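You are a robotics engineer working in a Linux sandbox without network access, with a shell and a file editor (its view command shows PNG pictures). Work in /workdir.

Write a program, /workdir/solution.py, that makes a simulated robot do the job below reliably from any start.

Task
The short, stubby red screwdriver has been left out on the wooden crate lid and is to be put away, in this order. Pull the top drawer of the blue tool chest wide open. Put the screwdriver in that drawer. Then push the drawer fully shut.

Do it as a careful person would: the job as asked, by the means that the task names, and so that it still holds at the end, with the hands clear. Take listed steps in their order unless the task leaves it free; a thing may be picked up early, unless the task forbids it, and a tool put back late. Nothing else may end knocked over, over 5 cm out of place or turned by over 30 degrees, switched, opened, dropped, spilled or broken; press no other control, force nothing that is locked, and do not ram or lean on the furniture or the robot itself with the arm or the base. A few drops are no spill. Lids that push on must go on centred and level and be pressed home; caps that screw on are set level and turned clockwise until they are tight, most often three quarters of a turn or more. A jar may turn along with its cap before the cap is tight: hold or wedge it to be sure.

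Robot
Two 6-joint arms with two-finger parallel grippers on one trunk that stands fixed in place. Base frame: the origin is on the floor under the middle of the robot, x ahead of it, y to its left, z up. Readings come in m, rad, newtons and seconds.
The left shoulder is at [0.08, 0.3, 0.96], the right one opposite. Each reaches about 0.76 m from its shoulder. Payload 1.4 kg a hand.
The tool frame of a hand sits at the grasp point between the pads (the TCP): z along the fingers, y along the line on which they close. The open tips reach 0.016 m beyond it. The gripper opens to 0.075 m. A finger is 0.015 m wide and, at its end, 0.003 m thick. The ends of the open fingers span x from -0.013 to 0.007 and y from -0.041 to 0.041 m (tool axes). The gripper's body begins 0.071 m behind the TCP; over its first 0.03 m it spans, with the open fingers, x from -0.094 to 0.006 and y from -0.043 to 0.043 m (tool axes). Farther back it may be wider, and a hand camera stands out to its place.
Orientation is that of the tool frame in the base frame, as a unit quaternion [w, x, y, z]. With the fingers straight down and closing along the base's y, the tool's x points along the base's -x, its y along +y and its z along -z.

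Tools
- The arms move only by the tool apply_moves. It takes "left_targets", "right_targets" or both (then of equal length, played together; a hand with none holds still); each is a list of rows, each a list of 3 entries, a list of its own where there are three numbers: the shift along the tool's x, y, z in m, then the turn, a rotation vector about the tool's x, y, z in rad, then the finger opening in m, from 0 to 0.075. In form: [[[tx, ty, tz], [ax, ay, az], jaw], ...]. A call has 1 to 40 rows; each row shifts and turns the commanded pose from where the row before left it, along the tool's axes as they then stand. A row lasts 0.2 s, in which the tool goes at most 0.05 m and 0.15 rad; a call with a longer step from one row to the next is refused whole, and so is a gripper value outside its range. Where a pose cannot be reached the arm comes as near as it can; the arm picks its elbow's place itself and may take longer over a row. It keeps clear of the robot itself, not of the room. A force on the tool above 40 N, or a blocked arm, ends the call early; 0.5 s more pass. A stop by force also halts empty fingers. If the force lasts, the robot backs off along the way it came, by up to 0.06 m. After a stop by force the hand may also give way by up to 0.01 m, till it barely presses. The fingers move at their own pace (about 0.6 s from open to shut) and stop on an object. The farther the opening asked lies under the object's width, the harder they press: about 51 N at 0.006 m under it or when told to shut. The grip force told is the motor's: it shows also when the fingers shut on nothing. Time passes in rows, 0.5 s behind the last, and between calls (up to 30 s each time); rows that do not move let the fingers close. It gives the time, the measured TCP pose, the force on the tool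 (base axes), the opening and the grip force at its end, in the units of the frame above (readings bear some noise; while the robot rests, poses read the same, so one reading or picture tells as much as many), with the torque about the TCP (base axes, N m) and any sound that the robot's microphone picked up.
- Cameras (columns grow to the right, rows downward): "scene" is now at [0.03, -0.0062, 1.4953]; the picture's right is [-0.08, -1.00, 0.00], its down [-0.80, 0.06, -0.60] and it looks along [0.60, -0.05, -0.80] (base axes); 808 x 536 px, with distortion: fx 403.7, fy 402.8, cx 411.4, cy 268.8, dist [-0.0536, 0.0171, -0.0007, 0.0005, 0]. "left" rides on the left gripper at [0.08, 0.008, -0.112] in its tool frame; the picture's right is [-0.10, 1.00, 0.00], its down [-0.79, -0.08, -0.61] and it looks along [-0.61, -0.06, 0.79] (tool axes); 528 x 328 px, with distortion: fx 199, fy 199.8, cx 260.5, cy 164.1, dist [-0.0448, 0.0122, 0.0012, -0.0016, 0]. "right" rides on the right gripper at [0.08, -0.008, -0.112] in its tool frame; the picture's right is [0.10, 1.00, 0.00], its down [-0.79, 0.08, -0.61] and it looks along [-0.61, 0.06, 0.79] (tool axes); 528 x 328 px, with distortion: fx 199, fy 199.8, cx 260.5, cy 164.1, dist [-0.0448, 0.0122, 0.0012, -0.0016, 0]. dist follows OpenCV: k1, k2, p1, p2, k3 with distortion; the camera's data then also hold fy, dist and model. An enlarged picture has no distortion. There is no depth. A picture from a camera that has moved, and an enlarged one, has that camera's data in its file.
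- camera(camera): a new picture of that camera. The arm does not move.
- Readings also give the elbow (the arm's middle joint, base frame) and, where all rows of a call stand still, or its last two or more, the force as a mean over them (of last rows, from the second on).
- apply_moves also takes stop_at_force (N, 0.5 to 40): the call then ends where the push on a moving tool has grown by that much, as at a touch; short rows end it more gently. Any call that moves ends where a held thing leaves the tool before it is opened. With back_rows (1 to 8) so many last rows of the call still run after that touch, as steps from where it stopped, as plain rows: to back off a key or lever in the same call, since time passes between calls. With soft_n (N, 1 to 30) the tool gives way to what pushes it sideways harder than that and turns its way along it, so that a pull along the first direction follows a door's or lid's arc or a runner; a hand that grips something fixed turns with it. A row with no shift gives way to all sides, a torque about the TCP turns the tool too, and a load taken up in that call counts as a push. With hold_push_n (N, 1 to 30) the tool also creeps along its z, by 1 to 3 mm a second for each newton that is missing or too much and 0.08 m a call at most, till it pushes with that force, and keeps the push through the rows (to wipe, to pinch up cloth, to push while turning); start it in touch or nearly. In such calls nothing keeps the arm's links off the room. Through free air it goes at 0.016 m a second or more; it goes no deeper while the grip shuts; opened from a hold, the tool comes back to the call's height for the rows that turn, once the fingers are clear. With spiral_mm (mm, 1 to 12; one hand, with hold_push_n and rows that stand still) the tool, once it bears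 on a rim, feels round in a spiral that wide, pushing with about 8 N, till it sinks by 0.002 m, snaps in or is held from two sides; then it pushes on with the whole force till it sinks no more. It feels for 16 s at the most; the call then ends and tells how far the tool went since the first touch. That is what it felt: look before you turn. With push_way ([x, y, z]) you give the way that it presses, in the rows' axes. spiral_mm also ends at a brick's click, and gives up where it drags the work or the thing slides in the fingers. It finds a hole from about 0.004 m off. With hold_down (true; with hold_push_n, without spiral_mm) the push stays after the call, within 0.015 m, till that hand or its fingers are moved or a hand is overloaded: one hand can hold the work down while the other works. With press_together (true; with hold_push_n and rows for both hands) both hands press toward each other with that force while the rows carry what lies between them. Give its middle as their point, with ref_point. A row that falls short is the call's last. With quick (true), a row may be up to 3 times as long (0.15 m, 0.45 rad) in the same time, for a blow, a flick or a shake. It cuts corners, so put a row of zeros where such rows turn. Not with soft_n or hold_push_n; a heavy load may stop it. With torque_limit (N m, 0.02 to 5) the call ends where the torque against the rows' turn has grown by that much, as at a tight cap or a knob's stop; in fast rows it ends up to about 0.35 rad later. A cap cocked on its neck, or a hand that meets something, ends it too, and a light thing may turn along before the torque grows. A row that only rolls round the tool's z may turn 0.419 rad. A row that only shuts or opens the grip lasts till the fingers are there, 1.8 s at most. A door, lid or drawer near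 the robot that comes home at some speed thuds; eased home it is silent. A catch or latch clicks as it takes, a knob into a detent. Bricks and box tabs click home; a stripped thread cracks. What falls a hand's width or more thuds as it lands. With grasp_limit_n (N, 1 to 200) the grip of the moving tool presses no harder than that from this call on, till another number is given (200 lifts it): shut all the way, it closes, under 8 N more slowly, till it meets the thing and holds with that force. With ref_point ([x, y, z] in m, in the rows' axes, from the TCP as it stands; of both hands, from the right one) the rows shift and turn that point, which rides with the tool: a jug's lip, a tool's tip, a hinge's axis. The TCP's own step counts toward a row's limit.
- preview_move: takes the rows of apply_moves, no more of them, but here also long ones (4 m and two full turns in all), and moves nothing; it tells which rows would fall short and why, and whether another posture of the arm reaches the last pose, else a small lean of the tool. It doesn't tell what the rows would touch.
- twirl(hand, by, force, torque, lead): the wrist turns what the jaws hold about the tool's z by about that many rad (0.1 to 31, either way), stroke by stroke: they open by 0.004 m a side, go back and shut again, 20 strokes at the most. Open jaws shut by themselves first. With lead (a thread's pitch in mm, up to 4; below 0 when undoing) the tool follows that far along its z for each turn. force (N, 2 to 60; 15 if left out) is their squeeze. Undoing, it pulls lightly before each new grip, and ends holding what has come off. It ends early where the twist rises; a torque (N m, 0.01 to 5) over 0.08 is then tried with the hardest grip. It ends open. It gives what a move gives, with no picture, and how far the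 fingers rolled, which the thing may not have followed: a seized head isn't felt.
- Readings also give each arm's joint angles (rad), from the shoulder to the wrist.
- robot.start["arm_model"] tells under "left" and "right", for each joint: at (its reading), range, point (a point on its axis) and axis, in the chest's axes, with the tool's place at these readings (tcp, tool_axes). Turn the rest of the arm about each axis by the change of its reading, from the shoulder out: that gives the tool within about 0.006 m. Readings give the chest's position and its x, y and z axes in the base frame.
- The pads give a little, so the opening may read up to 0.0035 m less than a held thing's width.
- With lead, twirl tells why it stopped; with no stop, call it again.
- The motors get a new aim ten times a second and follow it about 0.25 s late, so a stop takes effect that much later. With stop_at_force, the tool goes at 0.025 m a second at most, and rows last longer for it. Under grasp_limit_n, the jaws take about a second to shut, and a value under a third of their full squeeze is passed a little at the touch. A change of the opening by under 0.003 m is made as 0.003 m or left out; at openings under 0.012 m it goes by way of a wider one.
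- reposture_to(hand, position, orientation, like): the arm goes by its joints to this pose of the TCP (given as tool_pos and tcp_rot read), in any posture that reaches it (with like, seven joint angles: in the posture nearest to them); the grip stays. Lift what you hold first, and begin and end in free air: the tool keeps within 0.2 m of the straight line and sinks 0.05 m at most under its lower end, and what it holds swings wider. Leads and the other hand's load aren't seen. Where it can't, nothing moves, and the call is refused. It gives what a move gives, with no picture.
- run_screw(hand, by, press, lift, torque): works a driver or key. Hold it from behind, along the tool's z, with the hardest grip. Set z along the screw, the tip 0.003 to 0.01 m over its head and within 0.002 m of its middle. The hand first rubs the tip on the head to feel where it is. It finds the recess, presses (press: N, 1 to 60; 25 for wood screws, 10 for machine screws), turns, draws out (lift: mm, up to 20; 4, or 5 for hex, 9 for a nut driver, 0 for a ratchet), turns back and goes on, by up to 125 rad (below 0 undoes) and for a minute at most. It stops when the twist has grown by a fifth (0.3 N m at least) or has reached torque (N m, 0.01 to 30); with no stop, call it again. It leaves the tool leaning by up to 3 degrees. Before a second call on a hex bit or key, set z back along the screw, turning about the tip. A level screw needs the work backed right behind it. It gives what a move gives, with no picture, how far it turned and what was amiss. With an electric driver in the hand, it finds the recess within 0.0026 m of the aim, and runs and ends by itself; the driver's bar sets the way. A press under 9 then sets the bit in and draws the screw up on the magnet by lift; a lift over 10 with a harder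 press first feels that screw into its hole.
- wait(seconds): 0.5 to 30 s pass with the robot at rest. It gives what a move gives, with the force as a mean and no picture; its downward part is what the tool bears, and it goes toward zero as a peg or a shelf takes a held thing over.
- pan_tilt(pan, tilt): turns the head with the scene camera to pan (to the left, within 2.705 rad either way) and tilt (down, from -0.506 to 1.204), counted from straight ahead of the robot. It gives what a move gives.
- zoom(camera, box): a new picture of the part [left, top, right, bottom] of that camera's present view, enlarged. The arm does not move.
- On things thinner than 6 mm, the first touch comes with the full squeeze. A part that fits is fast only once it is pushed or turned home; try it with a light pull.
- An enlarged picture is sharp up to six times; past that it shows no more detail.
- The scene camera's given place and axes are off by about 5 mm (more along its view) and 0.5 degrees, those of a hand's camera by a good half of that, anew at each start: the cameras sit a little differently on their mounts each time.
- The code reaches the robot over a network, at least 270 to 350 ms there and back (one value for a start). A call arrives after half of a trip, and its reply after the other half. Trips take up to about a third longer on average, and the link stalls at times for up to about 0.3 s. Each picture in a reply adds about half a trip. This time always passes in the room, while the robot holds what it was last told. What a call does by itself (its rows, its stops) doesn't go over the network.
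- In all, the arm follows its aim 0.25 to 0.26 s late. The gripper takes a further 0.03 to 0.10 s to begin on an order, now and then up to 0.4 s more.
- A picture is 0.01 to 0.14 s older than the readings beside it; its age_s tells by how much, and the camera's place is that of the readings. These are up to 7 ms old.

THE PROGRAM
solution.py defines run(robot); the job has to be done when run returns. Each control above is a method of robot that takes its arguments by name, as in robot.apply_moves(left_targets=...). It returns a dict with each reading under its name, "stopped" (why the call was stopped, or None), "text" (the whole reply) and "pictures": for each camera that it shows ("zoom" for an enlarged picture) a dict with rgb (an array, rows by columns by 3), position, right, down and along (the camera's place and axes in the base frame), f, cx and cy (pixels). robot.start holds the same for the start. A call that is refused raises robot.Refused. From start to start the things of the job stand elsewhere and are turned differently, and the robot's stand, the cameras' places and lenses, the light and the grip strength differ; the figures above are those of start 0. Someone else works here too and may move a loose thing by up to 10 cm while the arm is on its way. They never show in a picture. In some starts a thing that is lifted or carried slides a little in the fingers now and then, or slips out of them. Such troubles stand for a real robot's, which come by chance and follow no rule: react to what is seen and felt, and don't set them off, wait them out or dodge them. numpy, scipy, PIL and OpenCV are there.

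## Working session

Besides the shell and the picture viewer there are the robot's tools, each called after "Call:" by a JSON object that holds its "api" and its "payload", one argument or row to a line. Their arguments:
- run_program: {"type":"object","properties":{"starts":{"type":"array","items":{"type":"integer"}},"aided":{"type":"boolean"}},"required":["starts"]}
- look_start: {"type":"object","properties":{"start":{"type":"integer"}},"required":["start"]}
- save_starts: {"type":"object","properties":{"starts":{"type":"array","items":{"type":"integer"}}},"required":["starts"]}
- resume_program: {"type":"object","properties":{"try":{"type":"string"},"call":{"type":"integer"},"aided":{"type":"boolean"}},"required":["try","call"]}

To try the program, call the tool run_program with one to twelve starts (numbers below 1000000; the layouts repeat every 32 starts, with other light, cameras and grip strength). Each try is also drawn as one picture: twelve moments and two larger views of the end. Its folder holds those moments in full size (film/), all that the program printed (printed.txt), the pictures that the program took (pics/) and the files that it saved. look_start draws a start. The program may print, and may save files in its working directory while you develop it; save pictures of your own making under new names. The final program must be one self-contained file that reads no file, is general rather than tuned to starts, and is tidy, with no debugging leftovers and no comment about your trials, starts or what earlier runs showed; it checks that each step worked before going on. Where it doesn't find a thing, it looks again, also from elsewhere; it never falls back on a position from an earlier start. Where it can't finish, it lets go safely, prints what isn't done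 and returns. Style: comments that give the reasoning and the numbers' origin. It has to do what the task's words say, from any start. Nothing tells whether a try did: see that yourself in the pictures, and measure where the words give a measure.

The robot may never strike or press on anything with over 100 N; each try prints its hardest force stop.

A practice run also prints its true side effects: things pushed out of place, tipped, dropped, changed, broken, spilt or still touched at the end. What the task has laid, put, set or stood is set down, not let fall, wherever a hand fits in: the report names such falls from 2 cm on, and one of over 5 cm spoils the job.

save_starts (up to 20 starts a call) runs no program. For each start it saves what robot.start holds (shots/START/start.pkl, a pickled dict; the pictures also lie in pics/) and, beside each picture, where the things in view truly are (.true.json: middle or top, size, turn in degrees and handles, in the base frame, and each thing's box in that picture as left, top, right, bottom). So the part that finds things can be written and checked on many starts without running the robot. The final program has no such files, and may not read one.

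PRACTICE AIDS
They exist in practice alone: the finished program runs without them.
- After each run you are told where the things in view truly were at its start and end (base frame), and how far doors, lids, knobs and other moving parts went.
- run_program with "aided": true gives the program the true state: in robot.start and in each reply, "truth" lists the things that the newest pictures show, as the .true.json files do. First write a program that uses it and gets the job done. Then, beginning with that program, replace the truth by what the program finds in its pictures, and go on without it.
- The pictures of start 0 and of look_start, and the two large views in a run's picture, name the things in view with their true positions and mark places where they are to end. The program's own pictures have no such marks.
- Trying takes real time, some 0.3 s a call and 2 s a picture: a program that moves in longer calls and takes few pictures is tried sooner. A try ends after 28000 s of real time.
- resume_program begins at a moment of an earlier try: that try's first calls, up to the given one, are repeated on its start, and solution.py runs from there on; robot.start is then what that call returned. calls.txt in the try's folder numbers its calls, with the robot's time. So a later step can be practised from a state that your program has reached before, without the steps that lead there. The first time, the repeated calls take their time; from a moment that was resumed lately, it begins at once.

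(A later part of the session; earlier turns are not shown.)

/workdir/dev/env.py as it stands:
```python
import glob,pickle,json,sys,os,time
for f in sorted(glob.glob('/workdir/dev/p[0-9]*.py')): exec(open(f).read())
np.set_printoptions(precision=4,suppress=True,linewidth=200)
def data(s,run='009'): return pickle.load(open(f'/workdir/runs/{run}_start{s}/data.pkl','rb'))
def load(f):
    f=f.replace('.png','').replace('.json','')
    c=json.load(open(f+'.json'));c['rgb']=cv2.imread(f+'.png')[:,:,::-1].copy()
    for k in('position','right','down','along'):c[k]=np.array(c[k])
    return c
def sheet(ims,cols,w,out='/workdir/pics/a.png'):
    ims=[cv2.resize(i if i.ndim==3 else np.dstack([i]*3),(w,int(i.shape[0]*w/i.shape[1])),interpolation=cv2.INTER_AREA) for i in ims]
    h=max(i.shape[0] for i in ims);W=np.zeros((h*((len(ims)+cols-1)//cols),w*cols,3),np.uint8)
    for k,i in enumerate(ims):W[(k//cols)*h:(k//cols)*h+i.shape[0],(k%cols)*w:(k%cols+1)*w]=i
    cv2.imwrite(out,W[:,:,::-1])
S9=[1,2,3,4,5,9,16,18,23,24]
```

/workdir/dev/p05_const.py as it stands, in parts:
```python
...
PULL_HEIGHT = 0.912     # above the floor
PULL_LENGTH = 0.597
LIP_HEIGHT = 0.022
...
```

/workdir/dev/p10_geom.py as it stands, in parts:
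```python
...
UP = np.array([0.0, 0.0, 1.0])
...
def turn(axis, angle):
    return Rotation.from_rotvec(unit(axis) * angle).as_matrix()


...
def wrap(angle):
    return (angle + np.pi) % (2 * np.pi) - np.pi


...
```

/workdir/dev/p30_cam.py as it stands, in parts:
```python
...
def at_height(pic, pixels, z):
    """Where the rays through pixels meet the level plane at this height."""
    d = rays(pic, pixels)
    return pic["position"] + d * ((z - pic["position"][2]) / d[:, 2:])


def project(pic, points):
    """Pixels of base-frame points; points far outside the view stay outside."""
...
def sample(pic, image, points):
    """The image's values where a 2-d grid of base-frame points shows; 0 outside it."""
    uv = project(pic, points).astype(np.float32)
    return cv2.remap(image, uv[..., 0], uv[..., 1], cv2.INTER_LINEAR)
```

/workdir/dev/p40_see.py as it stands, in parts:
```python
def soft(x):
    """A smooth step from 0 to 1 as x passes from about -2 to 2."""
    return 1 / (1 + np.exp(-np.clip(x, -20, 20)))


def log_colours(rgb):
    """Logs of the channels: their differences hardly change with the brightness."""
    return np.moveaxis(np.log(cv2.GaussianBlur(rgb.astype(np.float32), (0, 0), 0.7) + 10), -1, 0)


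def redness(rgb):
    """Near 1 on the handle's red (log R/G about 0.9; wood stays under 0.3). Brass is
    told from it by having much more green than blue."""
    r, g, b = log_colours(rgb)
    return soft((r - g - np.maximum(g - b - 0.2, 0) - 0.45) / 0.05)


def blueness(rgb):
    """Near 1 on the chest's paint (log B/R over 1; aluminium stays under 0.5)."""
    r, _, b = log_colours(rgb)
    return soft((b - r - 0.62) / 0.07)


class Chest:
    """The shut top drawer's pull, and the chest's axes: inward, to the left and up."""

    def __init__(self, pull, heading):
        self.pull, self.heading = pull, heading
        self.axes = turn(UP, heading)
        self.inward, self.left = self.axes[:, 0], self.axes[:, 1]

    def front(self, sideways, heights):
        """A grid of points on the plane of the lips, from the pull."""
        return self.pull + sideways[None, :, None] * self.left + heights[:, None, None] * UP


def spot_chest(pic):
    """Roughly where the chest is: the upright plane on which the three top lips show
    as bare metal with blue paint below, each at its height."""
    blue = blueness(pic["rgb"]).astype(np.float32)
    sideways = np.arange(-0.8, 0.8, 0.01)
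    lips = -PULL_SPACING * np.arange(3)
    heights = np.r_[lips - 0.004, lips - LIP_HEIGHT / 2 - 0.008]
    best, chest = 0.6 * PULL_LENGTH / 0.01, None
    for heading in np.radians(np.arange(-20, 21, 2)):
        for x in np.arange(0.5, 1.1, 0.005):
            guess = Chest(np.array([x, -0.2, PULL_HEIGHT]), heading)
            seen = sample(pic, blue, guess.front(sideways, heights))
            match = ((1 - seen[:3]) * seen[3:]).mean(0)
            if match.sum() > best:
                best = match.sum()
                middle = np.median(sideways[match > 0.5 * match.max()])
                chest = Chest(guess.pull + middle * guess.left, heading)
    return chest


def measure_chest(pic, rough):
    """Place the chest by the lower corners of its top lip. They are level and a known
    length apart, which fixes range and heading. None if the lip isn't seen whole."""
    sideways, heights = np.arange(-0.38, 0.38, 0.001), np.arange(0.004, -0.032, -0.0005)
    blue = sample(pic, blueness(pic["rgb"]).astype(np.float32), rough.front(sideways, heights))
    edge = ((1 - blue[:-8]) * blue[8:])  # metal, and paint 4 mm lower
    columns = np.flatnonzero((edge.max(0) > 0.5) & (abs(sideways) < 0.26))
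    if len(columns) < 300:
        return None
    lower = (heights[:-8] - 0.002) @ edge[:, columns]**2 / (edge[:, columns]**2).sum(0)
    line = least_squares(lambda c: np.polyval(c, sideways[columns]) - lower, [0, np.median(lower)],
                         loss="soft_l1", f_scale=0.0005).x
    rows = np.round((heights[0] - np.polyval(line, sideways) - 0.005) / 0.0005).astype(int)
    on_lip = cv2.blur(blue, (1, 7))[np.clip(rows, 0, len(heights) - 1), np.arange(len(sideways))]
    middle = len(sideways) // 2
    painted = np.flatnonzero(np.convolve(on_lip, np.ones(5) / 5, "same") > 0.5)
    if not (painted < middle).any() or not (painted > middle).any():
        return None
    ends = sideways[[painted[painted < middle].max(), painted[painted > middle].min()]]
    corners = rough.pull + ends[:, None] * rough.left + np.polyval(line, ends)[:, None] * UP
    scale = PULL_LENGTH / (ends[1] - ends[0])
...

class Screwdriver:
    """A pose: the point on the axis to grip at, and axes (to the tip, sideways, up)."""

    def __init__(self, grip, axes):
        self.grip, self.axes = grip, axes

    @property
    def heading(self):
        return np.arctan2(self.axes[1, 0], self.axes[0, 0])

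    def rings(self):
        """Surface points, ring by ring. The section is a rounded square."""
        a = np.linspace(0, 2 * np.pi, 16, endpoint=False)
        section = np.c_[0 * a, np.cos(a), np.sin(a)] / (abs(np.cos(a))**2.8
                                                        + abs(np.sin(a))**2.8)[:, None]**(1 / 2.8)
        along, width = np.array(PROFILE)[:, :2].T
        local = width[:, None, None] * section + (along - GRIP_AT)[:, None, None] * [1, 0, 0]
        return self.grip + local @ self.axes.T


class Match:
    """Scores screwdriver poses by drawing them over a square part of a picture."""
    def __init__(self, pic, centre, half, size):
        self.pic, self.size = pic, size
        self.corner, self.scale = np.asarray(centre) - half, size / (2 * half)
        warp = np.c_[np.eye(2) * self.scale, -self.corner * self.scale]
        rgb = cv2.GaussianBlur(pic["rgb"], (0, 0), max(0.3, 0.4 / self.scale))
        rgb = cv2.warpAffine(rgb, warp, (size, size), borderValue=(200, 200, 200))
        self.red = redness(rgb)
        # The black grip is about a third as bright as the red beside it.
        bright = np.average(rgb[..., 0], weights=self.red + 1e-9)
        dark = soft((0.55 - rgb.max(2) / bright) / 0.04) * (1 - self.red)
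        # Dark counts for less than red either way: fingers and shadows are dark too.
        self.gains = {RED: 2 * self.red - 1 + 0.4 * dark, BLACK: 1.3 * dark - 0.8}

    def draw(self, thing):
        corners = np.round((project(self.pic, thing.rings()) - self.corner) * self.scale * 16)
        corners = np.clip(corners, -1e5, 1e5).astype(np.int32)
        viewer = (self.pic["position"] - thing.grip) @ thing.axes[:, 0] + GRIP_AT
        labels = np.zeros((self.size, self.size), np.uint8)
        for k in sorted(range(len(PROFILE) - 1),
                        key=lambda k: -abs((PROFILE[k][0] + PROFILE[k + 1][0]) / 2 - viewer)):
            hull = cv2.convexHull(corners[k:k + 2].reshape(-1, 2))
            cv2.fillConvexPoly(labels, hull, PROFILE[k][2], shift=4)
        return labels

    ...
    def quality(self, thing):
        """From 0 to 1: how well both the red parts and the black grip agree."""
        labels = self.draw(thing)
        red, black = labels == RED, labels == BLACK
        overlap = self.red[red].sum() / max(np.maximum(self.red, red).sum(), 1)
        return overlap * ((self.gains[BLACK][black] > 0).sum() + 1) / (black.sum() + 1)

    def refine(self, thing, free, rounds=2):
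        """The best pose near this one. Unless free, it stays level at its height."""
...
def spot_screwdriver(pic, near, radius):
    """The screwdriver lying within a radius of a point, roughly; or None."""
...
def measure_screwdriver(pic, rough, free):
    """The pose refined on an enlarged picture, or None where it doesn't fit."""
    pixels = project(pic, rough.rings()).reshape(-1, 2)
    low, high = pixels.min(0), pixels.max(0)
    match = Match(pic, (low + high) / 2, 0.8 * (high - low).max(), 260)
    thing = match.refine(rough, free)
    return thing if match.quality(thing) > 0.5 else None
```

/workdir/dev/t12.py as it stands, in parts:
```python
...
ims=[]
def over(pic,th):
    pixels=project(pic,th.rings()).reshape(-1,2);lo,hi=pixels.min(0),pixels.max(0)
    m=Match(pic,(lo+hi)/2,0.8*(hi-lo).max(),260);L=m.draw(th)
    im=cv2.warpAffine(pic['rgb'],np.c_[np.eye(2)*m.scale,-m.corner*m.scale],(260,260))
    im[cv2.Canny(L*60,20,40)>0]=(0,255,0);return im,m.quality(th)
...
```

View /workdir/pics/a.png

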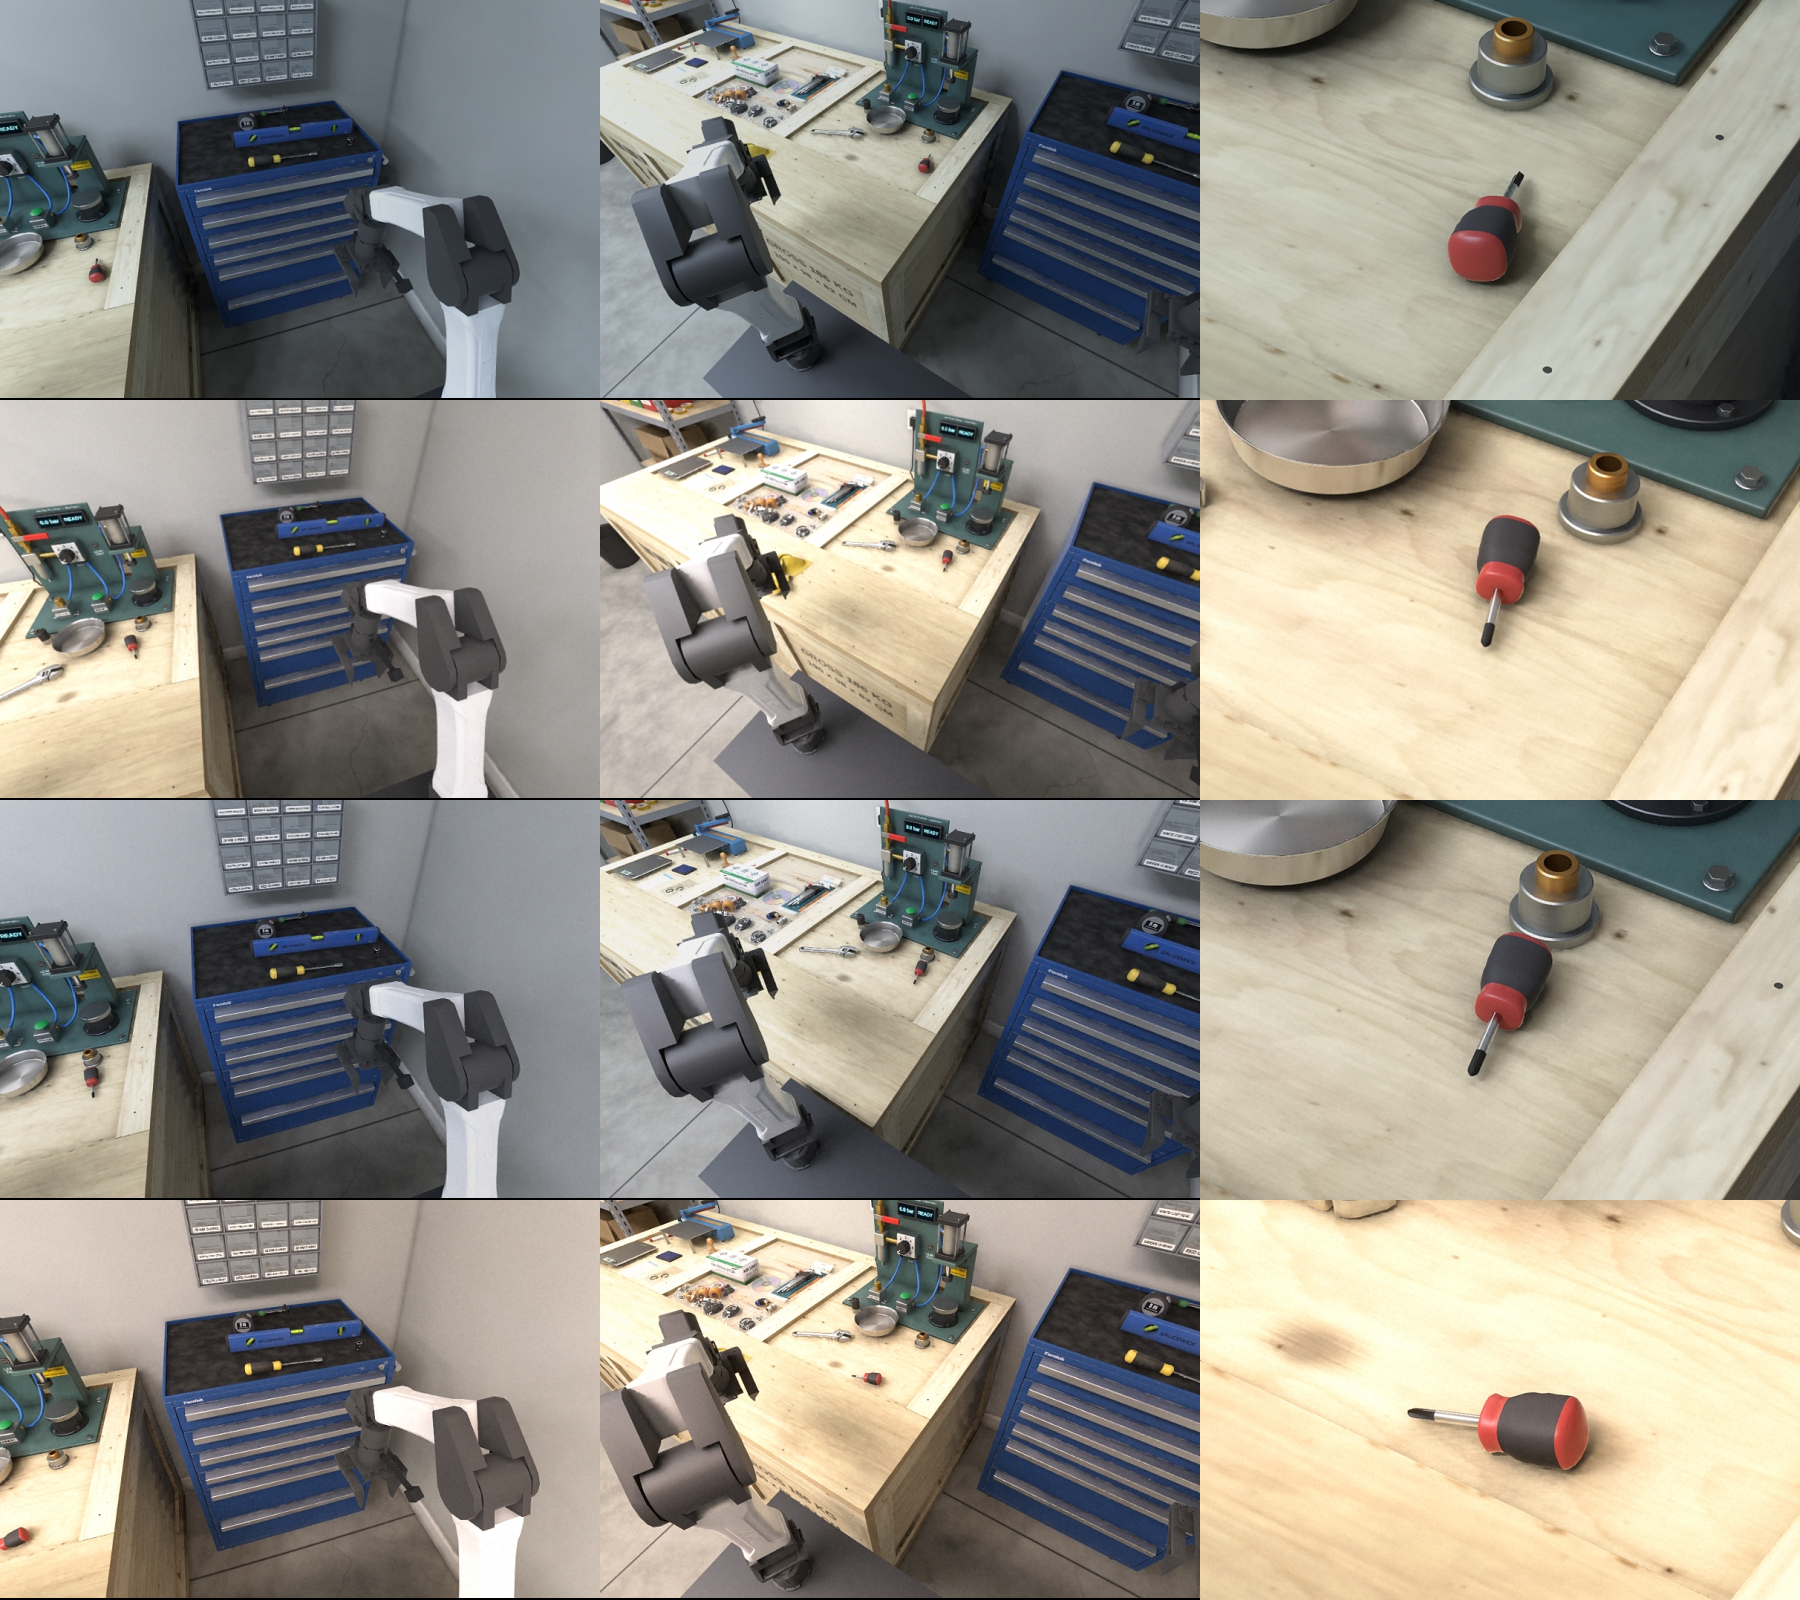

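```bash
cd /workdir; python3 - <<'E'
s=open('dev/p40_see.py').read()
a=s.index('def blueness(rgb):');b=s.index('class Chest:')
s=s[:a]+'''def blueness(rgb):
    """Log B/R: some 0.8 higher on the chest's paint than on bare metal in any light."""
    r, _, b = log_colours(rgb)
    return b - r


'''+s[b:]
a=s.index('def spot_chest(pic):');b=s.index('class Screwdriver:')
s=s[:a]+'''def spot_chest(pic):
    """Roughly where the chest is: the upright plane on which the four top lips show
    as bare metal with blue paint below, each at its height. None if there is none."""
    blue = blueness(pic["rgb"])
    sideways = np.arange(-0.8, 0.8, 0.01)
    lips = -PULL_SPACING * np.arange(4)
    heights = np.r_[lips, lips - LIP_HEIGHT / 2 - 0.012]
    best, chest = 0.4 * PULL_LENGTH / 0.01, None
    for heading in np.radians(np.arange(-20, 21, 2)):
        for x in np.arange(0.5, 1.1, 0.005):
            guess = Chest(np.array([x, -0.2, PULL_HEIGHT]), heading)
            seen = sample(pic, blue, guess.front(sideways, heights))
            match = np.clip((seen[4:] - seen[:4]) / 0.5, -1, 1)
            if match.mean(0).sum() > best:
                best = match.mean(0).sum()
                window = np.convolve(match[0] - 0.3, np.ones(round(PULL_LENGTH / 0.01)), "same")
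                chest = Chest(guess.pull + sideways[window.argmax()] * guess.left, heading)
    return chest


def measure_chest(pic, rough):
    """Place the chest by the lower corners of its top lip. They are level and a known
    length apart, which fixes range and heading. None if the lip isn't seen whole."""
    sideways, heights = np.arange(-0.38, 0.38, 0.001), np.arange(0.010, -0.036, -0.0005)
    blue = sample(pic, blueness(pic["rgb"]), rough.front(sideways, heights))
    metal, paint = np.percentile(blue[:, abs(sideways) < 0.2], [15, 85])
    blue = soft(10 * ((blue - metal) / max(paint - metal, 0.3) - 0.5))
    edge = (1 - blue[:-8]) * blue[8:]  # metal, and paint 4 mm lower
    columns = np.flatnonzero((edge.max(0) > 0.5) & (abs(sideways) < 0.26))
    if len(columns) < 300:
        return None
    lower = (heights[:-8] - 0.002) @ edge[:, columns]**2 / (edge[:, columns]**2).sum(0)
    line = least_squares(lambda c: np.polyval(c, sideways[columns]) - lower, [0, np.median(lower)],
                         loss="soft_l1", f_scale=0.0005).x
    rows = np.round((heights[0] - np.polyval(line, sideways) - 0.005) / 0.0005).astype(int)
    on_lip = cv2.blur(blue, (1, 7))[np.clip(rows, 0, len(heights) - 1), np.arange(len(sideways))]
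    middle = len(sideways) // 2
    painted = np.flatnonzero(np.convolve(on_lip, np.ones(5) / 5, "same") > 0.5)
    if not (painted < middle).any() or not (painted > middle).any():
        return None
    ends = sideways[[painted[painted < middle].max(), painted[painted > middle].min()]]
    corners = rough.pull + ends[:, None] * rough.left + np.polyval(line, ends)[:, None] * UP
    if abs(PULL_LENGTH / (ends[1] - ends[0]) - 1) > 0.05:
        return None
    downward = (corners - pic["position"]) / (pic["position"][2] - corners[:, 2:])
    right, left = pic["position"] + downward * PULL_LENGTH / np.linalg.norm(downward[1] - downward[0])
    along = left - right
    return Chest((left + right) / 2 + LIP_HEIGHT / 2 * UP, np.arctan2(-along[0], along[1]))


'''+s[b:]
open('dev/p40_see.py','w').write(s)
E
cat > dev/t15.py <<'E'
exec(open('/workdir/dev/env.py').read())
for s in S9:
    D=data(s);t0=time.time()
    hd=np.array([t for t in D['chest']['truth'] if t['name']=='top tool chest drawer'][0]['handles'][0])
    c=spot_chest(D['chest']['pic']);c2=c and measure_chest(D['chest_z']['pic'],c)
    print(s,hd,'chest',c and (np.round((c.pull-hd)*1000),round(np.degrees(c.heading),1)),c2 and (np.round((c2.pull-hd)*1000).tolist(),round(float(np.degrees(c2.heading)),1)),'%.1fs'%(time.time()-t0))
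for s in range(32):
    st=pickle.load(open(f'shots/{s}/start.pkl','rb'));pic=st['pictures']['scene']
    T=json.load(open(glob.glob(f'shots/{s}/pics/*scene*.true.json')[0]))
    T=T if isinstance(T,list) else T['things']
    hd=np.array([t for t in T if t['name']=='top tool chest drawer'][0]['handles'][0])
    c=spot_chest(pic);c2=c and measure_chest(pic,c)
    print(s,hd,'chest',c and (np.round((c.pull-hd)*1000),round(np.degrees(c.heading),1)),c2 and (np.round((c2.pull-hd)*1000).tolist(),round(float(np.degrees(c2.heading)),1)))
E
python3 dev/t15.py
```

```text
1 [ 0.798 -0.21   0.912] chest (array([-3.,  0.,  0.]), np.float64(-2.0)) ([20.0, -7.0, -21.0], 0.2) 0.3s
2 [ 0.798 -0.26   0.912] chest (array([12., 10.,  0.]), np.float64(0.0)) ([12.0, 3.0, -3.0], 0.9) 0.3s
3 [ 0.798 -0.26   0.912] chest (array([-0.,  0.,  0.]), np.float64(-2.0)) ([12.0, -6.0, -10.0], -0.1) 0.3s
4 [ 0.798 -0.36   0.912] chest (array([22., 10.,  0.]), np.float64(-2.0)) ([23.0, -1.0, 1.0], 0.5) 0.3s
5 [ 0.798 -0.26   0.912] chest (array([5., 0., 0.]), np.float64(-2.0)) ([19.0, -7.0, -13.0], -0.5) 0.3s
9 [ 0.798 -0.21   0.912] chest (array([ 11., -10.,   0.]), np.float64(-2.0)) ([20.0, -17.0, -5.0], -0.3) 0.4s
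16 [ 0.798 -0.36   0.912] chest (array([21.,  0.,  0.]), np.float64(-2.0)) ([25.0, -11.0, -3.0], -0.1) 0.3s
18 [ 0.798 -0.26   0.912] chest (array([-10.,  10.,   0.]), np.float64(-2.0)) ([10.0, 4.0, -17.0], -0.7) 0.3s
23 [ 0.698 -0.26   0.912] chest (array([ 2., 50.,  0.]), np.float64(-2.0)) None 0.5s
24 [ 0.748 -0.21   0.912] chest (array([-3., 20.,  0.]), np.float64(0.0)) ([6.0, 2.0, -13.0], -0.2) 0.6s
0 [ 0.798 -0.36   0.912] chest (array([12., 10.,  0.]), np.float64(-2.0)) ([22.0, -2.0, -8.0], -0.4)
1 [ 0.798 -0.21   0.912] chest (array([7., 0., 0.]), np.float64(0.0)) ([22.0, -5.0, -20.0], 0.1)
2 [ 0.798 -0.26   0.912] chest (array([12., 10.,  0.]), np.float64(0.0)) ([18.0, 4.0, -5.0], 0.4)
3 [ 0.798 -0.26   0.912] chest (array([2., 0., 0.]), np.float64(0.0)) ([13.0, -7.0, -11.0], -0.1)
4 [ 0.798 -0.36   0.912] chest (array([22., 10.,  0.]), np.float64(-2.0)) ([27.0, -1.0, -2.0], 0.2)
5 [ 0.798 -0.26   0.912] chest (array([-0.,  0.,  0.]), np.float64(-2.0)) ([18.0, -7.0, -16.0], -0.5)
6 [ 0.798 -0.36   0.912] chest (array([-9.,  0.,  0.]), np.float64(-2.0)) ([23.0, -10.0, -27.0], -1.0)
7 [ 0.748 -0.21   0.912] chest (array([22., 20.,  0.]), np.float64(0.0)) ([23.0, -5.0, -5.0], -0.3)
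8 [ 0.748 -0.26   0.912] chest (array([ 7., 10.,  0.]), np.float64(0.0)) ([15.0, -2.0, -13.0], -0.2)
9 [ 0.798 -0.21   0.912] chest (array([ 22., -10.,   0.]), np.float64(0.0)) ([28.0, -14.0, -9.0], -0.4)
10 [ 0.798 -0.26   0.912] chest (array([ 5., 10.,  0.]), np.float64(-2.0)) ([18.0, -1.0, -11.0], 0.2)
11 [ 0.798 -0.26   0.912] chest (array([-15., -10.,   0.]), np.float64(-2.0)) ([3.0, -17.0, -17.0], -0.3)
12 [ 0.798 -0.36   0.912] chest (array([-34.,   0.,   0.]), np.float64(-2.0)) None
13 [ 0.798 -0.26   0.912] chest (array([-0.,  0.,  0.]), np.float64(-2.0)) ([14.0, -11.0, -8.0], -0.5)
14 [ 0.798 -0.26   0.912] chest (array([-3.,  0.,  0.]), np.float64(0.0)) ([12.0, -12.0, -15.0], 0.6)
15 [ 0.798 -0.21   0.912] chest (array([2., 0., 0.]), np.float64(0.0)) ([14.0, -5.0, -14.0], 0.4)
16 [ 0.798 -0.36   0.912] chest (array([ 27., -10.,   0.]), np.float64(0.0)) ([28.0, -12.0, -6.0], -0.1)
17 [ 0.798 -0.21   0.912] chest (array([-8., 10.,  0.]), np.float64(0.0)) ([11.0, -8.0, -24.0], 0.1)
18 [ 0.798 -0.26   0.912] chest (array([-15.,  10.,   0.]), np.float64(-2.0)) ([9.0, -3.0, -22.0], -0.5)
19 [ 0.798 -0.21   0.912] chest (array([12.,  0.,  0.]), np.float64(0.0)) ([13.0, -5.0, -4.0], -0.3)
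20 [ 0.798 -0.26   0.912] chest (array([ 2., 10.,  0.]), np.float64(0.0)) ([9.0, -2.0, -5.0], 0.5)
21 [ 0.798 -0.21   0.912] chest (array([ 2., 10.,  0.]), np.float64(0.0)) ([13.0, 1.0, -14.0], -0.2)
22 [ 0.798 -0.26   0.912] chest (array([15.,  0.,  0.]), np.float64(-2.0)) ([19.0, -7.0, -5.0], -0.6)
23 [ 0.698 -0.26   0.912] chest (array([ 2., 50.,  0.]), np.float64(-2.0)) None
24 [ 0.748 -0.21   0.912] chest (array([-8.,  0.,  0.]), np.float64(0.0)) None
25 [ 0.748 -0.26   0.912] chest (array([-11.,  10.,   0.]), np.float64(2.0)) ([2.0, -2.0, -13.0], 0.6)
26 [ 0.748 -0.26   0.912] chest (array([4., 0., 0.]), np.float64(2.0)) ([12.0, -6.0, -7.0], 0.1)
27 [ 0.798 -0.26   0.912] chest (array([-5., 10.,  0.]), np.float64(-2.0)) ([13.0, -7.0, -13.0], -0.3)
28 [ 0.798 -0.26   0.912] chest (array([ 5., 10.,  0.]), np.float64(-2.0)) ([21.0, -2.0, -13.0], -0.5)
29 [ 0.798 -0.26   0.912] chest (array([-9., 20.,  0.]), np.float64(-2.0)) ([14.0, -3.0, -18.0], -0.2)
30 [ 0.798 -0.26   0.912] chest (array([ -0., -10.,   0.]), np.float64(-2.0)) ([18.0, -13.0, -14.0], 0.0)
31 [ 0.748 -0.26   0.912] chest (array([11., 20.,  0.]), np.float64(-2.0)) None
```

```bash
cd /workdir; sed -i 's/^PULL_LENGTH = 0.597/PULL_LENGTH = 0.585/' dev/p05_const.py
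cat > dev/t16.py <<'E'
exec(open('/workdir/dev/t12.py').read().split("if __name__")[0])
for s in S9:
    D=data(s);t0=time.time()
    pic=D['lid']['pic']
    t=[t for t in D['lid']['truth'] if 'stubby' in t['name']][0];G=np.array(t['handles'][0])+[0,0,.0005]
    red=redness(pic['rgb'])
    _,_,stats,cs=cv2.connectedComponentsWithStats((red>0.4).astype(np.uint8))
    out=[]
    for a,c in zip(stats[1:,4],cs[1:]):
        P=at_height(pic,c,0.8165)[0];d=(P-pic['position'])@pic['along']
        if np.linalg.norm(P-[0.06,0.3,0.8165])<0.85: out.append((np.round(P[:2]-G[:2],3).tolist(),round(float(a/(pic['f']/d)**2*1e4),1)))
    print(s,out)
    for k,near,rad,free in(('lid_z',G,0.45,False),('near',G,0.15,True)):
        t0=time.time();t=[t for t in D[k]['truth'] if 'stubby' in t['name']][0];G=np.array(t['handles'][0])+[0,0,.0005]
        a=spot_screwdriver(D[k]['pic'],G,rad)
        kz=k if k.endswith('_z') else k+'_z'
        b=a and measure_screwdriver(D[kz]['pic'],a,free)
        if b is None: print('   |',k,'NONE',a,end=' ');continue
        im,q=over(D[kz]['pic'],b);ims.append(im)
        print('   |',k,np.round((b.grip-G)*1000,1),'yaw %.0f dip %.0f q %.2f %.1fs'%(np.degrees(wrap(b.heading-np.radians(t['yaw']))),np.degrees(np.arcsin(b.axes[2,0])),q,time.time()-t0),end=' ')
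    print()
sheet(ims,7,220)
E
python3 dev/t16.py
```

```text
1 [([0.025, 0.007], 0.6), ([-0.017, -0.003], 6.4)]
   | lid_z NONE <__main__.Screwdriver object at 0x7f289b8659d0>    | near [5.6 3.3 1.1] yaw -2 dip -6 q 0.72 0.2s 
2 [([-0.003, -0.011], 2.7)]
   | lid_z [0.5 8.8 0. ] yaw -4 dip 0 q 0.52 0.1s    | near [ 0.6  3.9 -2.4] yaw 2 dip -3 q 0.83 0.2s 
3 [([0.019, -0.005], 0.2), ([-0.021, 0.013], 3.1)]
   | lid_z [-4.2 -2.6  0. ] yaw 3 dip 0 q 0.60 0.2s    | near [3.3 6.5 6.7] yaw -2 dip -10 q 0.81 0.2s 
4 [([0.006, -0.003], 3.7)]
   | lid_z [12.7 16.1  0. ] yaw -5 dip 0 q 0.53 0.1s    | near [  5.2  -4.1 -11.8] yaw -1 dip -5 q 0.85 0.2s 
5 [([-0.018, -0.013], 4.6)]
   | lid_z [-0.8 -2.1  0. ] yaw -1 dip 0 q 0.61 0.1s    | near [ 4.4  2.5 -8.6] yaw -3 dip -5 q 0.71 0.1s 
9 [([0.036, -0.009], 0.2), ([-0.001, 0.013], 2.3)]
   | lid_z [16.1 -2.8  0. ] yaw 4 dip 0 q 0.55 0.3s    | near [  1.8   4.2 -17.1] yaw -1 dip 0 q 0.79 0.3s 
16 [([-0.004, 0.001], 5.3)]
   | lid_z [15.4  6.3  0. ] yaw -1 dip 0 q 0.67 0.2s    | near [34.6  3.5  1.6] yaw 169 dip -2 q 0.77 0.2s 
18 [([-0.009, 0.027], 1.4), ([-0.015, -0.012], 4.9)]
   | lid_z NONE None    | near [7.1 1.5 1.2] yaw -2 dip -1 q 0.79 0.2s 
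23 [([-0.024, -0.005], 4.7)]
   | lid_z [-3.1 -2.4  0. ] yaw -0 dip 0 q 0.63 0.1s    | near [5.6 2.  2.5] yaw 2 dip -8 q 0.58 0.2s 
24 [([-0.021, 0.022], 2.3), ([-0.008, -0.014], 4.1)]
   | lid_z NONE None    | near NONE None 
```

View /workdir/pics/a.png

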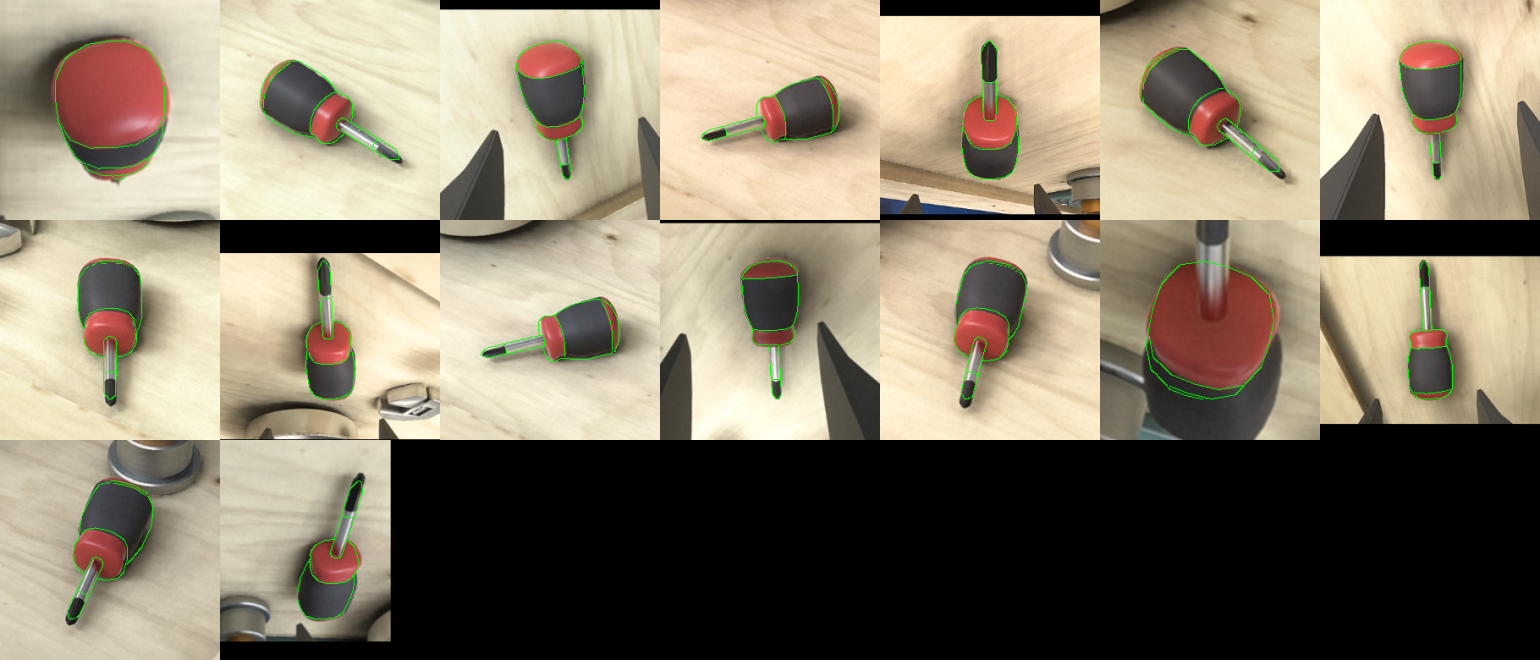

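```bash
cd /workdir; cat > dev/t17.py <<'E'
exec(open('/workdir/dev/t12.py').read().split("if __name__")[0])
for s,k in [(1,'lid_z'),(18,'lid_z'),(24,'lid_z'),(24,'near_z'),(16,'near_z'),(2,'lid_z')]:
    D=data(s);pic=D[k]['pic']
    t=[t for t in D[k]['truth'] if 'stubby' in t['name']][0];G=np.array(t['handles'][0])+[0,0,.0005]
    th=Screwdriver(G,turn(UP,np.radians(t['yaw'])))
    c=project(pic,G);half=0.08*pic['f']/((G-pic['position'])@pic['along'])
    m=Match(pic,c,half,260);th=m.refine(th,False);th=m.refine(th,True)
    L=m.draw(th);im=cv2.warpAffine(pic['rgb'],np.c_[np.eye(2)*m.scale,-m.corner*m.scale],(260,260))
    print(s,k,m.quality(th),np.round((th.grip-G)*1000),np.median(im[L==1],0),np.median(im[L==2],0),np.percentile(im[L==2].max(1),90),np.median(im[L==0],0))
    im[cv2.Canny(L*60,20,40)>0]=(0,255,0)
    ims+=[im,(m.red*255).astype(np.uint8),((m.gains[BLACK]+.8)/1.3*255).astype(np.uint8)]
sheet(ims,6,260)
E
python3 dev/t17.py
```

```text
1 lid_z 0.6525055833694473 [-8. -3. -1.] [132.  59.  56.] [49. 50. 54.] 75.0 [188. 187. 169.]
18 lid_z 0.5490268491198579 [-11.  -2.  -3.] [163.  73.  61.] [87. 84. 83.] 128.10000000000014 [243. 227. 185.]
24 lid_z 0.42364892997794845 [-9. -2. -4.] [183.  80.  67.] [101.  89.  86.] 117.09999999999991 [254. 242. 202.]
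24 near_z 0.3741022893067064 [ -2.   5. -22.] [134.  63.  53.] [79. 73. 73.] 91.0 [208. 184. 153.]
16 near_z 0.6922014652516604 [16.  4. 16.] [131.  57.  48.] [56. 55. 53.] 79.0 [196. 183. 152.]
2 lid_z 0.5575345227975969 [ 2. 10. -1.] [171.  83.  76.] [73. 72. 74.] 107.0 [240. 235. 205.]
```

View /workdir/pics/a.png

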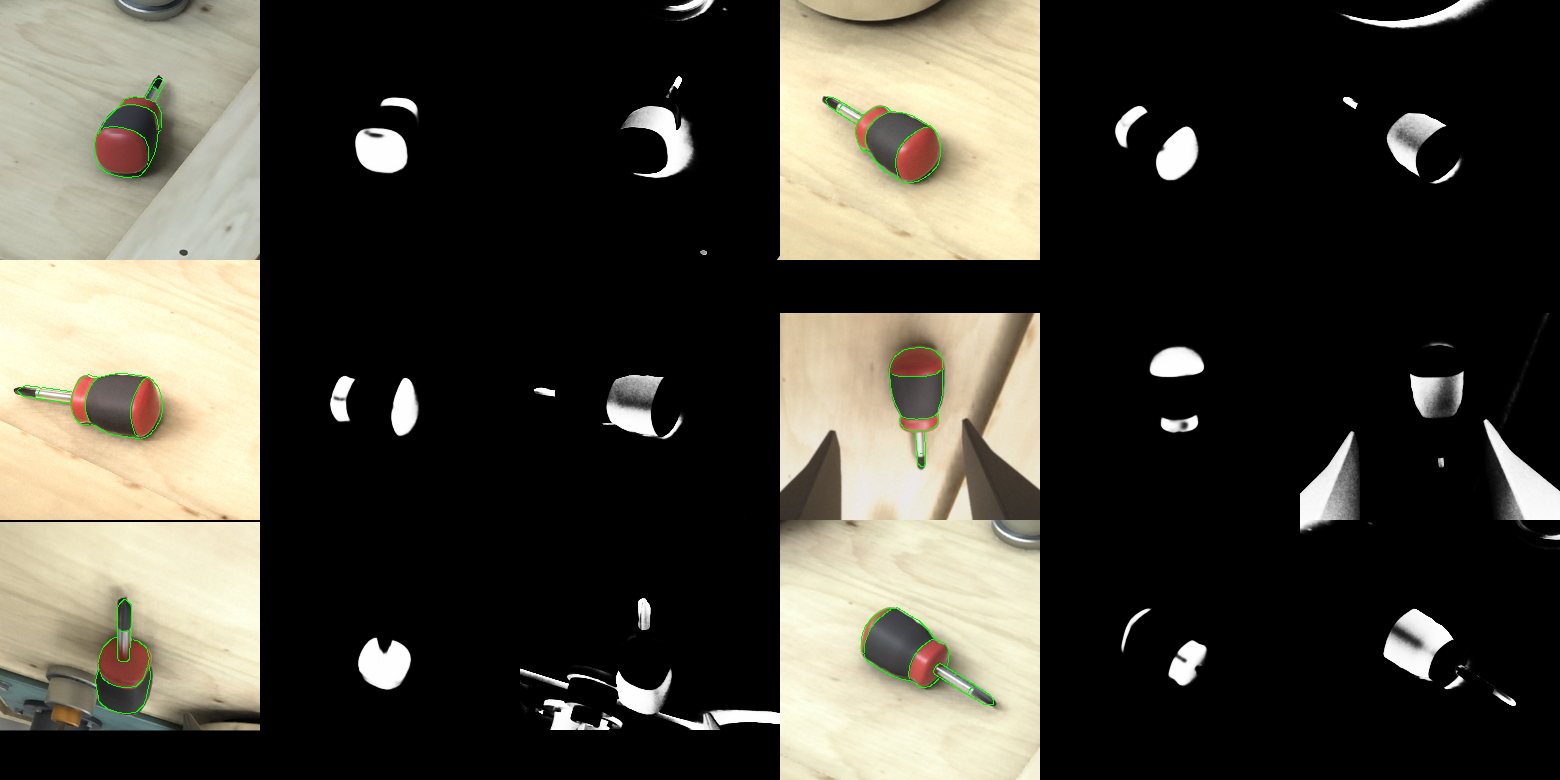

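```bash
cd /workdir; cat > dev/t18.py <<'E'
exec(open('/workdir/dev/env.py').read())
for s in range(32):
    for f in sorted(glob.glob(f'shots/{s}/pics/*.true.json')):
        T=json.load(open(f));T=T if isinstance(T,list) else T['things']
        t=[t for t in T if 'stubby' in t['name']]
        if t: print(s,{k:v for k,v in t[0].items() if k in('size','centre','yaw','handles')});break
for s in S9:
    D=data(s);p=D['near_z']['pic'];t=[t for t in D['near']['truth'] if 'stubby' in t['name']][0];G=np.array(t['handles'][0])
    print(s,p['position']-G,p['along'],p['f'],p['rgb'].shape,t.get('size'))
E
python3 dev/t18.py | cut -c1-170
```

```text
0 {'centre': [0.67, 0.364, 0.816], 'size': [0.095, 0.036, 0.033], 'yaw': -82.0, 'handles': [[0.666, 0.39, 0.816]]}
1 {'centre': [0.725, 0.391, 0.816], 'size': [0.095, 0.036, 0.033], 'yaw': 13.0, 'handles': [[0.7, 0.385, 0.816]]}
2 {'centre': [0.685, 0.384, 0.816], 'size': [0.095, 0.036, 0.033], 'yaw': -96.0, 'handles': [[0.688, 0.41, 0.816]]}
3 {'centre': [0.66, 0.424, 0.816], 'size': [0.095, 0.036, 0.033], 'yaw': 139.0, 'handles': [[0.68, 0.407, 0.816]]}
4 {'centre': [0.699, 0.373, 0.816], 'size': [0.095, 0.036, 0.033], 'yaw': -106.0, 'handles': [[0.706, 0.398, 0.816]]}
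5 {'centre': [0.625, 0.488, 0.816], 'size': [0.095, 0.036, 0.033], 'yaw': -145.0, 'handles': [[0.646, 0.503, 0.816]]}
7 {'centre': [0.614, 0.485, 0.816], 'size': [0.095, 0.036, 0.033], 'yaw': -112.0, 'handles': [[0.624, 0.509, 0.816]]}
8 {'centre': [0.639, 0.349, 0.816], 'size': [0.095, 0.036, 0.033], 'yaw': -125.0, 'handles': [[0.654, 0.37, 0.816]]}
9 {'centre': [0.662, 0.521, 0.816], 'size': [0.095, 0.036, 0.033], 'yaw': 137.0, 'handles': [[0.681, 0.503, 0.816]]}
10 {'centre': [0.642, 0.374, 0.816], 'size': [0.095, 0.036, 0.033], 'yaw': -66.0, 'handles': [[0.632, 0.398, 0.816]]}
11 {'centre': [0.728, 0.403, 0.816], 'size': [0.095, 0.036, 0.033], 'yaw': 8.0, 'handles': [[0.702, 0.4, 0.816]]}
12 {'centre': [0.662, 0.379, 0.816], 'size': [0.095, 0.036, 0.033], 'yaw': 71.0, 'handles': [[0.654, 0.354, 0.816]]}
13 {'centre': [0.7, 0.32, 0.816], 'size': [0.095, 0.036, 0.033], 'yaw': 8.0, 'handles': [[0.674, 0.316, 0.816]]}
14 {'centre': [0.65, 0.422, 0.816], 'size': [0.095, 0.036, 0.033], 'yaw': 103.0, 'handles': [[0.656, 0.397, 0.816]]}
15 {'centre': [0.627, 0.548, 0.816], 'size': [0.095, 0.036, 0.033], 'yaw': 64.0, 'handles': [[0.616, 0.525, 0.816]]}
16 {'centre': [0.747, 0.319, 0.816], 'size': [0.095, 0.036, 0.033], 'yaw': -162.0, 'handles': [[0.772, 0.327, 0.816]]}
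17 {'centre': [0.661, 0.393, 0.816], 'size': [0.095, 0.036, 0.033], 'yaw': 170.0, 'handles': [[0.687, 0.389, 0.816]]}
19 {'centre': [0.69, 0.412, 0.816], 'size': [0.095, 0.036, 0.033], 'yaw': 44.0, 'handles': [[0.671, 0.394, 0.816]]}
20 {'centre': [0.664, 0.502, 0.816], 'size': [0.095, 0.036, 0.033], 'yaw': -144.0, 'handles': [[0.685, 0.517, 0.816]]}
21 {'centre': [0.688, 0.38, 0.816], 'size': [0.095, 0.036, 0.033], 'yaw': -38.0, 'handles': [[0.667, 0.396, 0.816]]}
23 {'centre': [0.657, 0.382, 0.816], 'size': [0.095, 0.036, 0.033], 'yaw': -168.0, 'handles': [[0.682, 0.388, 0.816]]}
24 {'centre': [0.564, 0.506, 0.816], 'size': [0.095, 0.036, 0.033], 'yaw': 105.0, 'handles': [[0.571, 0.481, 0.816]]}
25 {'centre': [0.604, 0.502, 0.816], 'size': [0.095, 0.036, 0.033], 'yaw': -43.0, 'handles': [[0.585, 0.52, 0.816]]}
27 {'centre': [0.703, 0.421, 0.816], 'size': [0.095, 0.036, 0.033], 'yaw': 83.0, 'handles': [[0.7, 0.395, 0.816]]}
29 {'centre': [0.71, 0.355, 0.816], 'size': [0.095, 0.036, 0.033], 'yaw': 38.0, 'handles': [[0.69, 0.339, 0.816]]}
30 {'centre': [0.66, 0.356, 0.816], 'size': [0.095, 0.036, 0.033], 'yaw': -150.0, 'handles': [[0.682, 0.369, 0.816]]}
31 {'centre': [0.625, 0.343, 0.816], 'size': [0.095, 0.036, 0.033], 'yaw': 82.0, 'handles': [[0.622, 0.317, 0.816]]}
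1 [-0.1618 -0.0268  0.0957] [ 0.9673  0.1529 -0.2023] 464.5 (328, 528, 3) [0.095, 0.036, 0.033]
2 [-0.0525  0.0876  0.1724] [ 0.2267 -0.6352 -0.7383] 467.3 (328, 528, 3) [0.095, 0.036, 0.033]
3 [-0.1265  0.1193  0.0669] [ 0.7162 -0.6966 -0.0433] 461.0 (328, 528, 3) [0.095, 0.036, 0.033]
4 [-0.0505  0.0695  0.1825] [ 0.1952 -0.5367 -0.8209] 467.7 (328, 528, 3) [0.095, 0.036, 0.033]
5 [-0.1349 -0.086   0.1084] [ 0.8226  0.486  -0.295 ] 460.4 (328, 528, 3) [0.095, 0.036, 0.033]
9 [-0.0315 -0.0659  0.1858] [ 0.0391  0.4928 -0.8693] 467.5 (328, 528, 3) [0.095, 0.036, 0.033]
16 [-0.1763 -0.0306  0.0644] [ 0.9709  0.2386 -0.0205] 459.6 (328, 528, 3) [0.095, 0.036, 0.033]
18 [-0.0108  0.0566  0.1903] [-0.0002 -0.4753 -0.8798] 463.0 (328, 528, 3) [0.095, 0.036, 0.033]
23 [-0.1606 -0.0859  0.109 ] [ 0.9503  0.1345 -0.2806] 459.6 (328, 528, 3) [0.095, 0.036, 0.033]
24 [-0.0144 -0.0885  0.1787] [ 0.0419  0.6422 -0.7653] 466.7 (328, 528, 3) [0.095, 0.036, 0.033]
```

```bash
cd /workdir; python3 - <<'E'
s=open('dev/p40_see.py').read()
old=s[s.index("        # The black grip is about a third"):s.index("    def draw(self, thing):")]
new='''        # The black grip, sheen and all, is under 0.75 as bright as the red beside it.
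        # Shadows on the wood are as dark, but browner; the red's own green and blue,
        # equal in white light, tell the colour cast.
        r, g, b = log_colours(rgb)
        bright, cast = (np.average(c, weights=self.red + 1e-9) for c in (rgb[..., 0], g - b))
        dark = soft((0.75 - rgb.max(2) / bright) / 0.05) * soft((0.05 + 1.3 * cast - r + b) / 0.04)
        dark *= 1 - self.red
        # Dark counts for less than red either way: fingers are dark too.
        self.gains = {RED: 2 * self.red - 1 + 0.4 * dark, BLACK: 1.3 * dark - 0.7}

'''
s=s.replace(old,new)
open('dev/p40_see.py','w').write(s)
E
python3 dev/t16.py | grep '|'; python3 dev/t17.py
```

```text
   | lid_z NONE None    | near NONE None 
   | lid_z [0.7 8.7 0. ] yaw -5 dip 0 q 0.60 0.1s    | near [ 1.   3.3 -3.8] yaw 3 dip -3 q 0.81 0.3s 
   | lid_z NONE None    | near [8.7 2.1 4.2] yaw -2 dip -9 q 0.67 0.2s 
   | lid_z [12.3 15.9  0. ] yaw -5 dip 0 q 0.62 0.1s    | near [  5.9  -4.4 -12.8] yaw -1 dip -6 q 0.80 0.2s 
   | lid_z [-0.4 -1.3  0. ] yaw -1 dip 0 q 0.69 0.1s    | near [ 2.6  1.5 -6.3] yaw -3 dip -6 q 0.73 0.2s 
   | lid_z [17.7 -1.   0. ] yaw 5 dip 0 q 0.53 0.2s    | near NONE None 
   | lid_z [16.1  7.   0. ] yaw -1 dip 0 q 0.66 0.1s    | near [ 8.4  2.6 16.4] yaw -174 dip 26 q 0.64 0.2s 
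   | lid_z [-13.1  -2.9   0. ] yaw -3 dip 0 q 0.53 0.2s    | near [ 6.7  0.9 -0.1] yaw -2 dip -4 q 0.71 0.2s 
   | lid_z [-3.1 -1.2  0. ] yaw 1 dip 0 q 0.64 0.1s    | near [3.6 2.4 3.7] yaw 4 dip -9 q 0.74 0.2s 
   | lid_z NONE <__main__.Screwdriver object at 0x7f1f51921850>    | near NONE None 
1 lid_z 0.6617551288975867 [-8. -2. -2.] [132.  60.  56.] [49. 51. 56.] 75.0 [188. 187. 169.]
18 lid_z 0.6697333111664727 [-11.  -2.  -3.] [163.  73.  61.] [87. 84. 83.] 125.0 [243. 227. 185.]
24 lid_z 0.5647423007460528 [-11.  -4.  -1.] [184.  81.  67.] [101.  90.  86.] 118.0 [254. 242. 202.]
24 near_z 0.7393536983164966 [ -2.   4. -21.] [134.  63.  53.] [80. 73. 73.] 91.0 [208. 184. 153.]
16 near_z 0.7819022319850486 [12.  4. 18.] [131.  57.  48.] [57. 56. 54.] 82.0 [196. 184. 153.]
2 lid_z 0.6252652069981026 [ 2. 10. -1.] [173.  83.  76.] [73. 72. 75.] 108.0 [240. 235. 205.]
```

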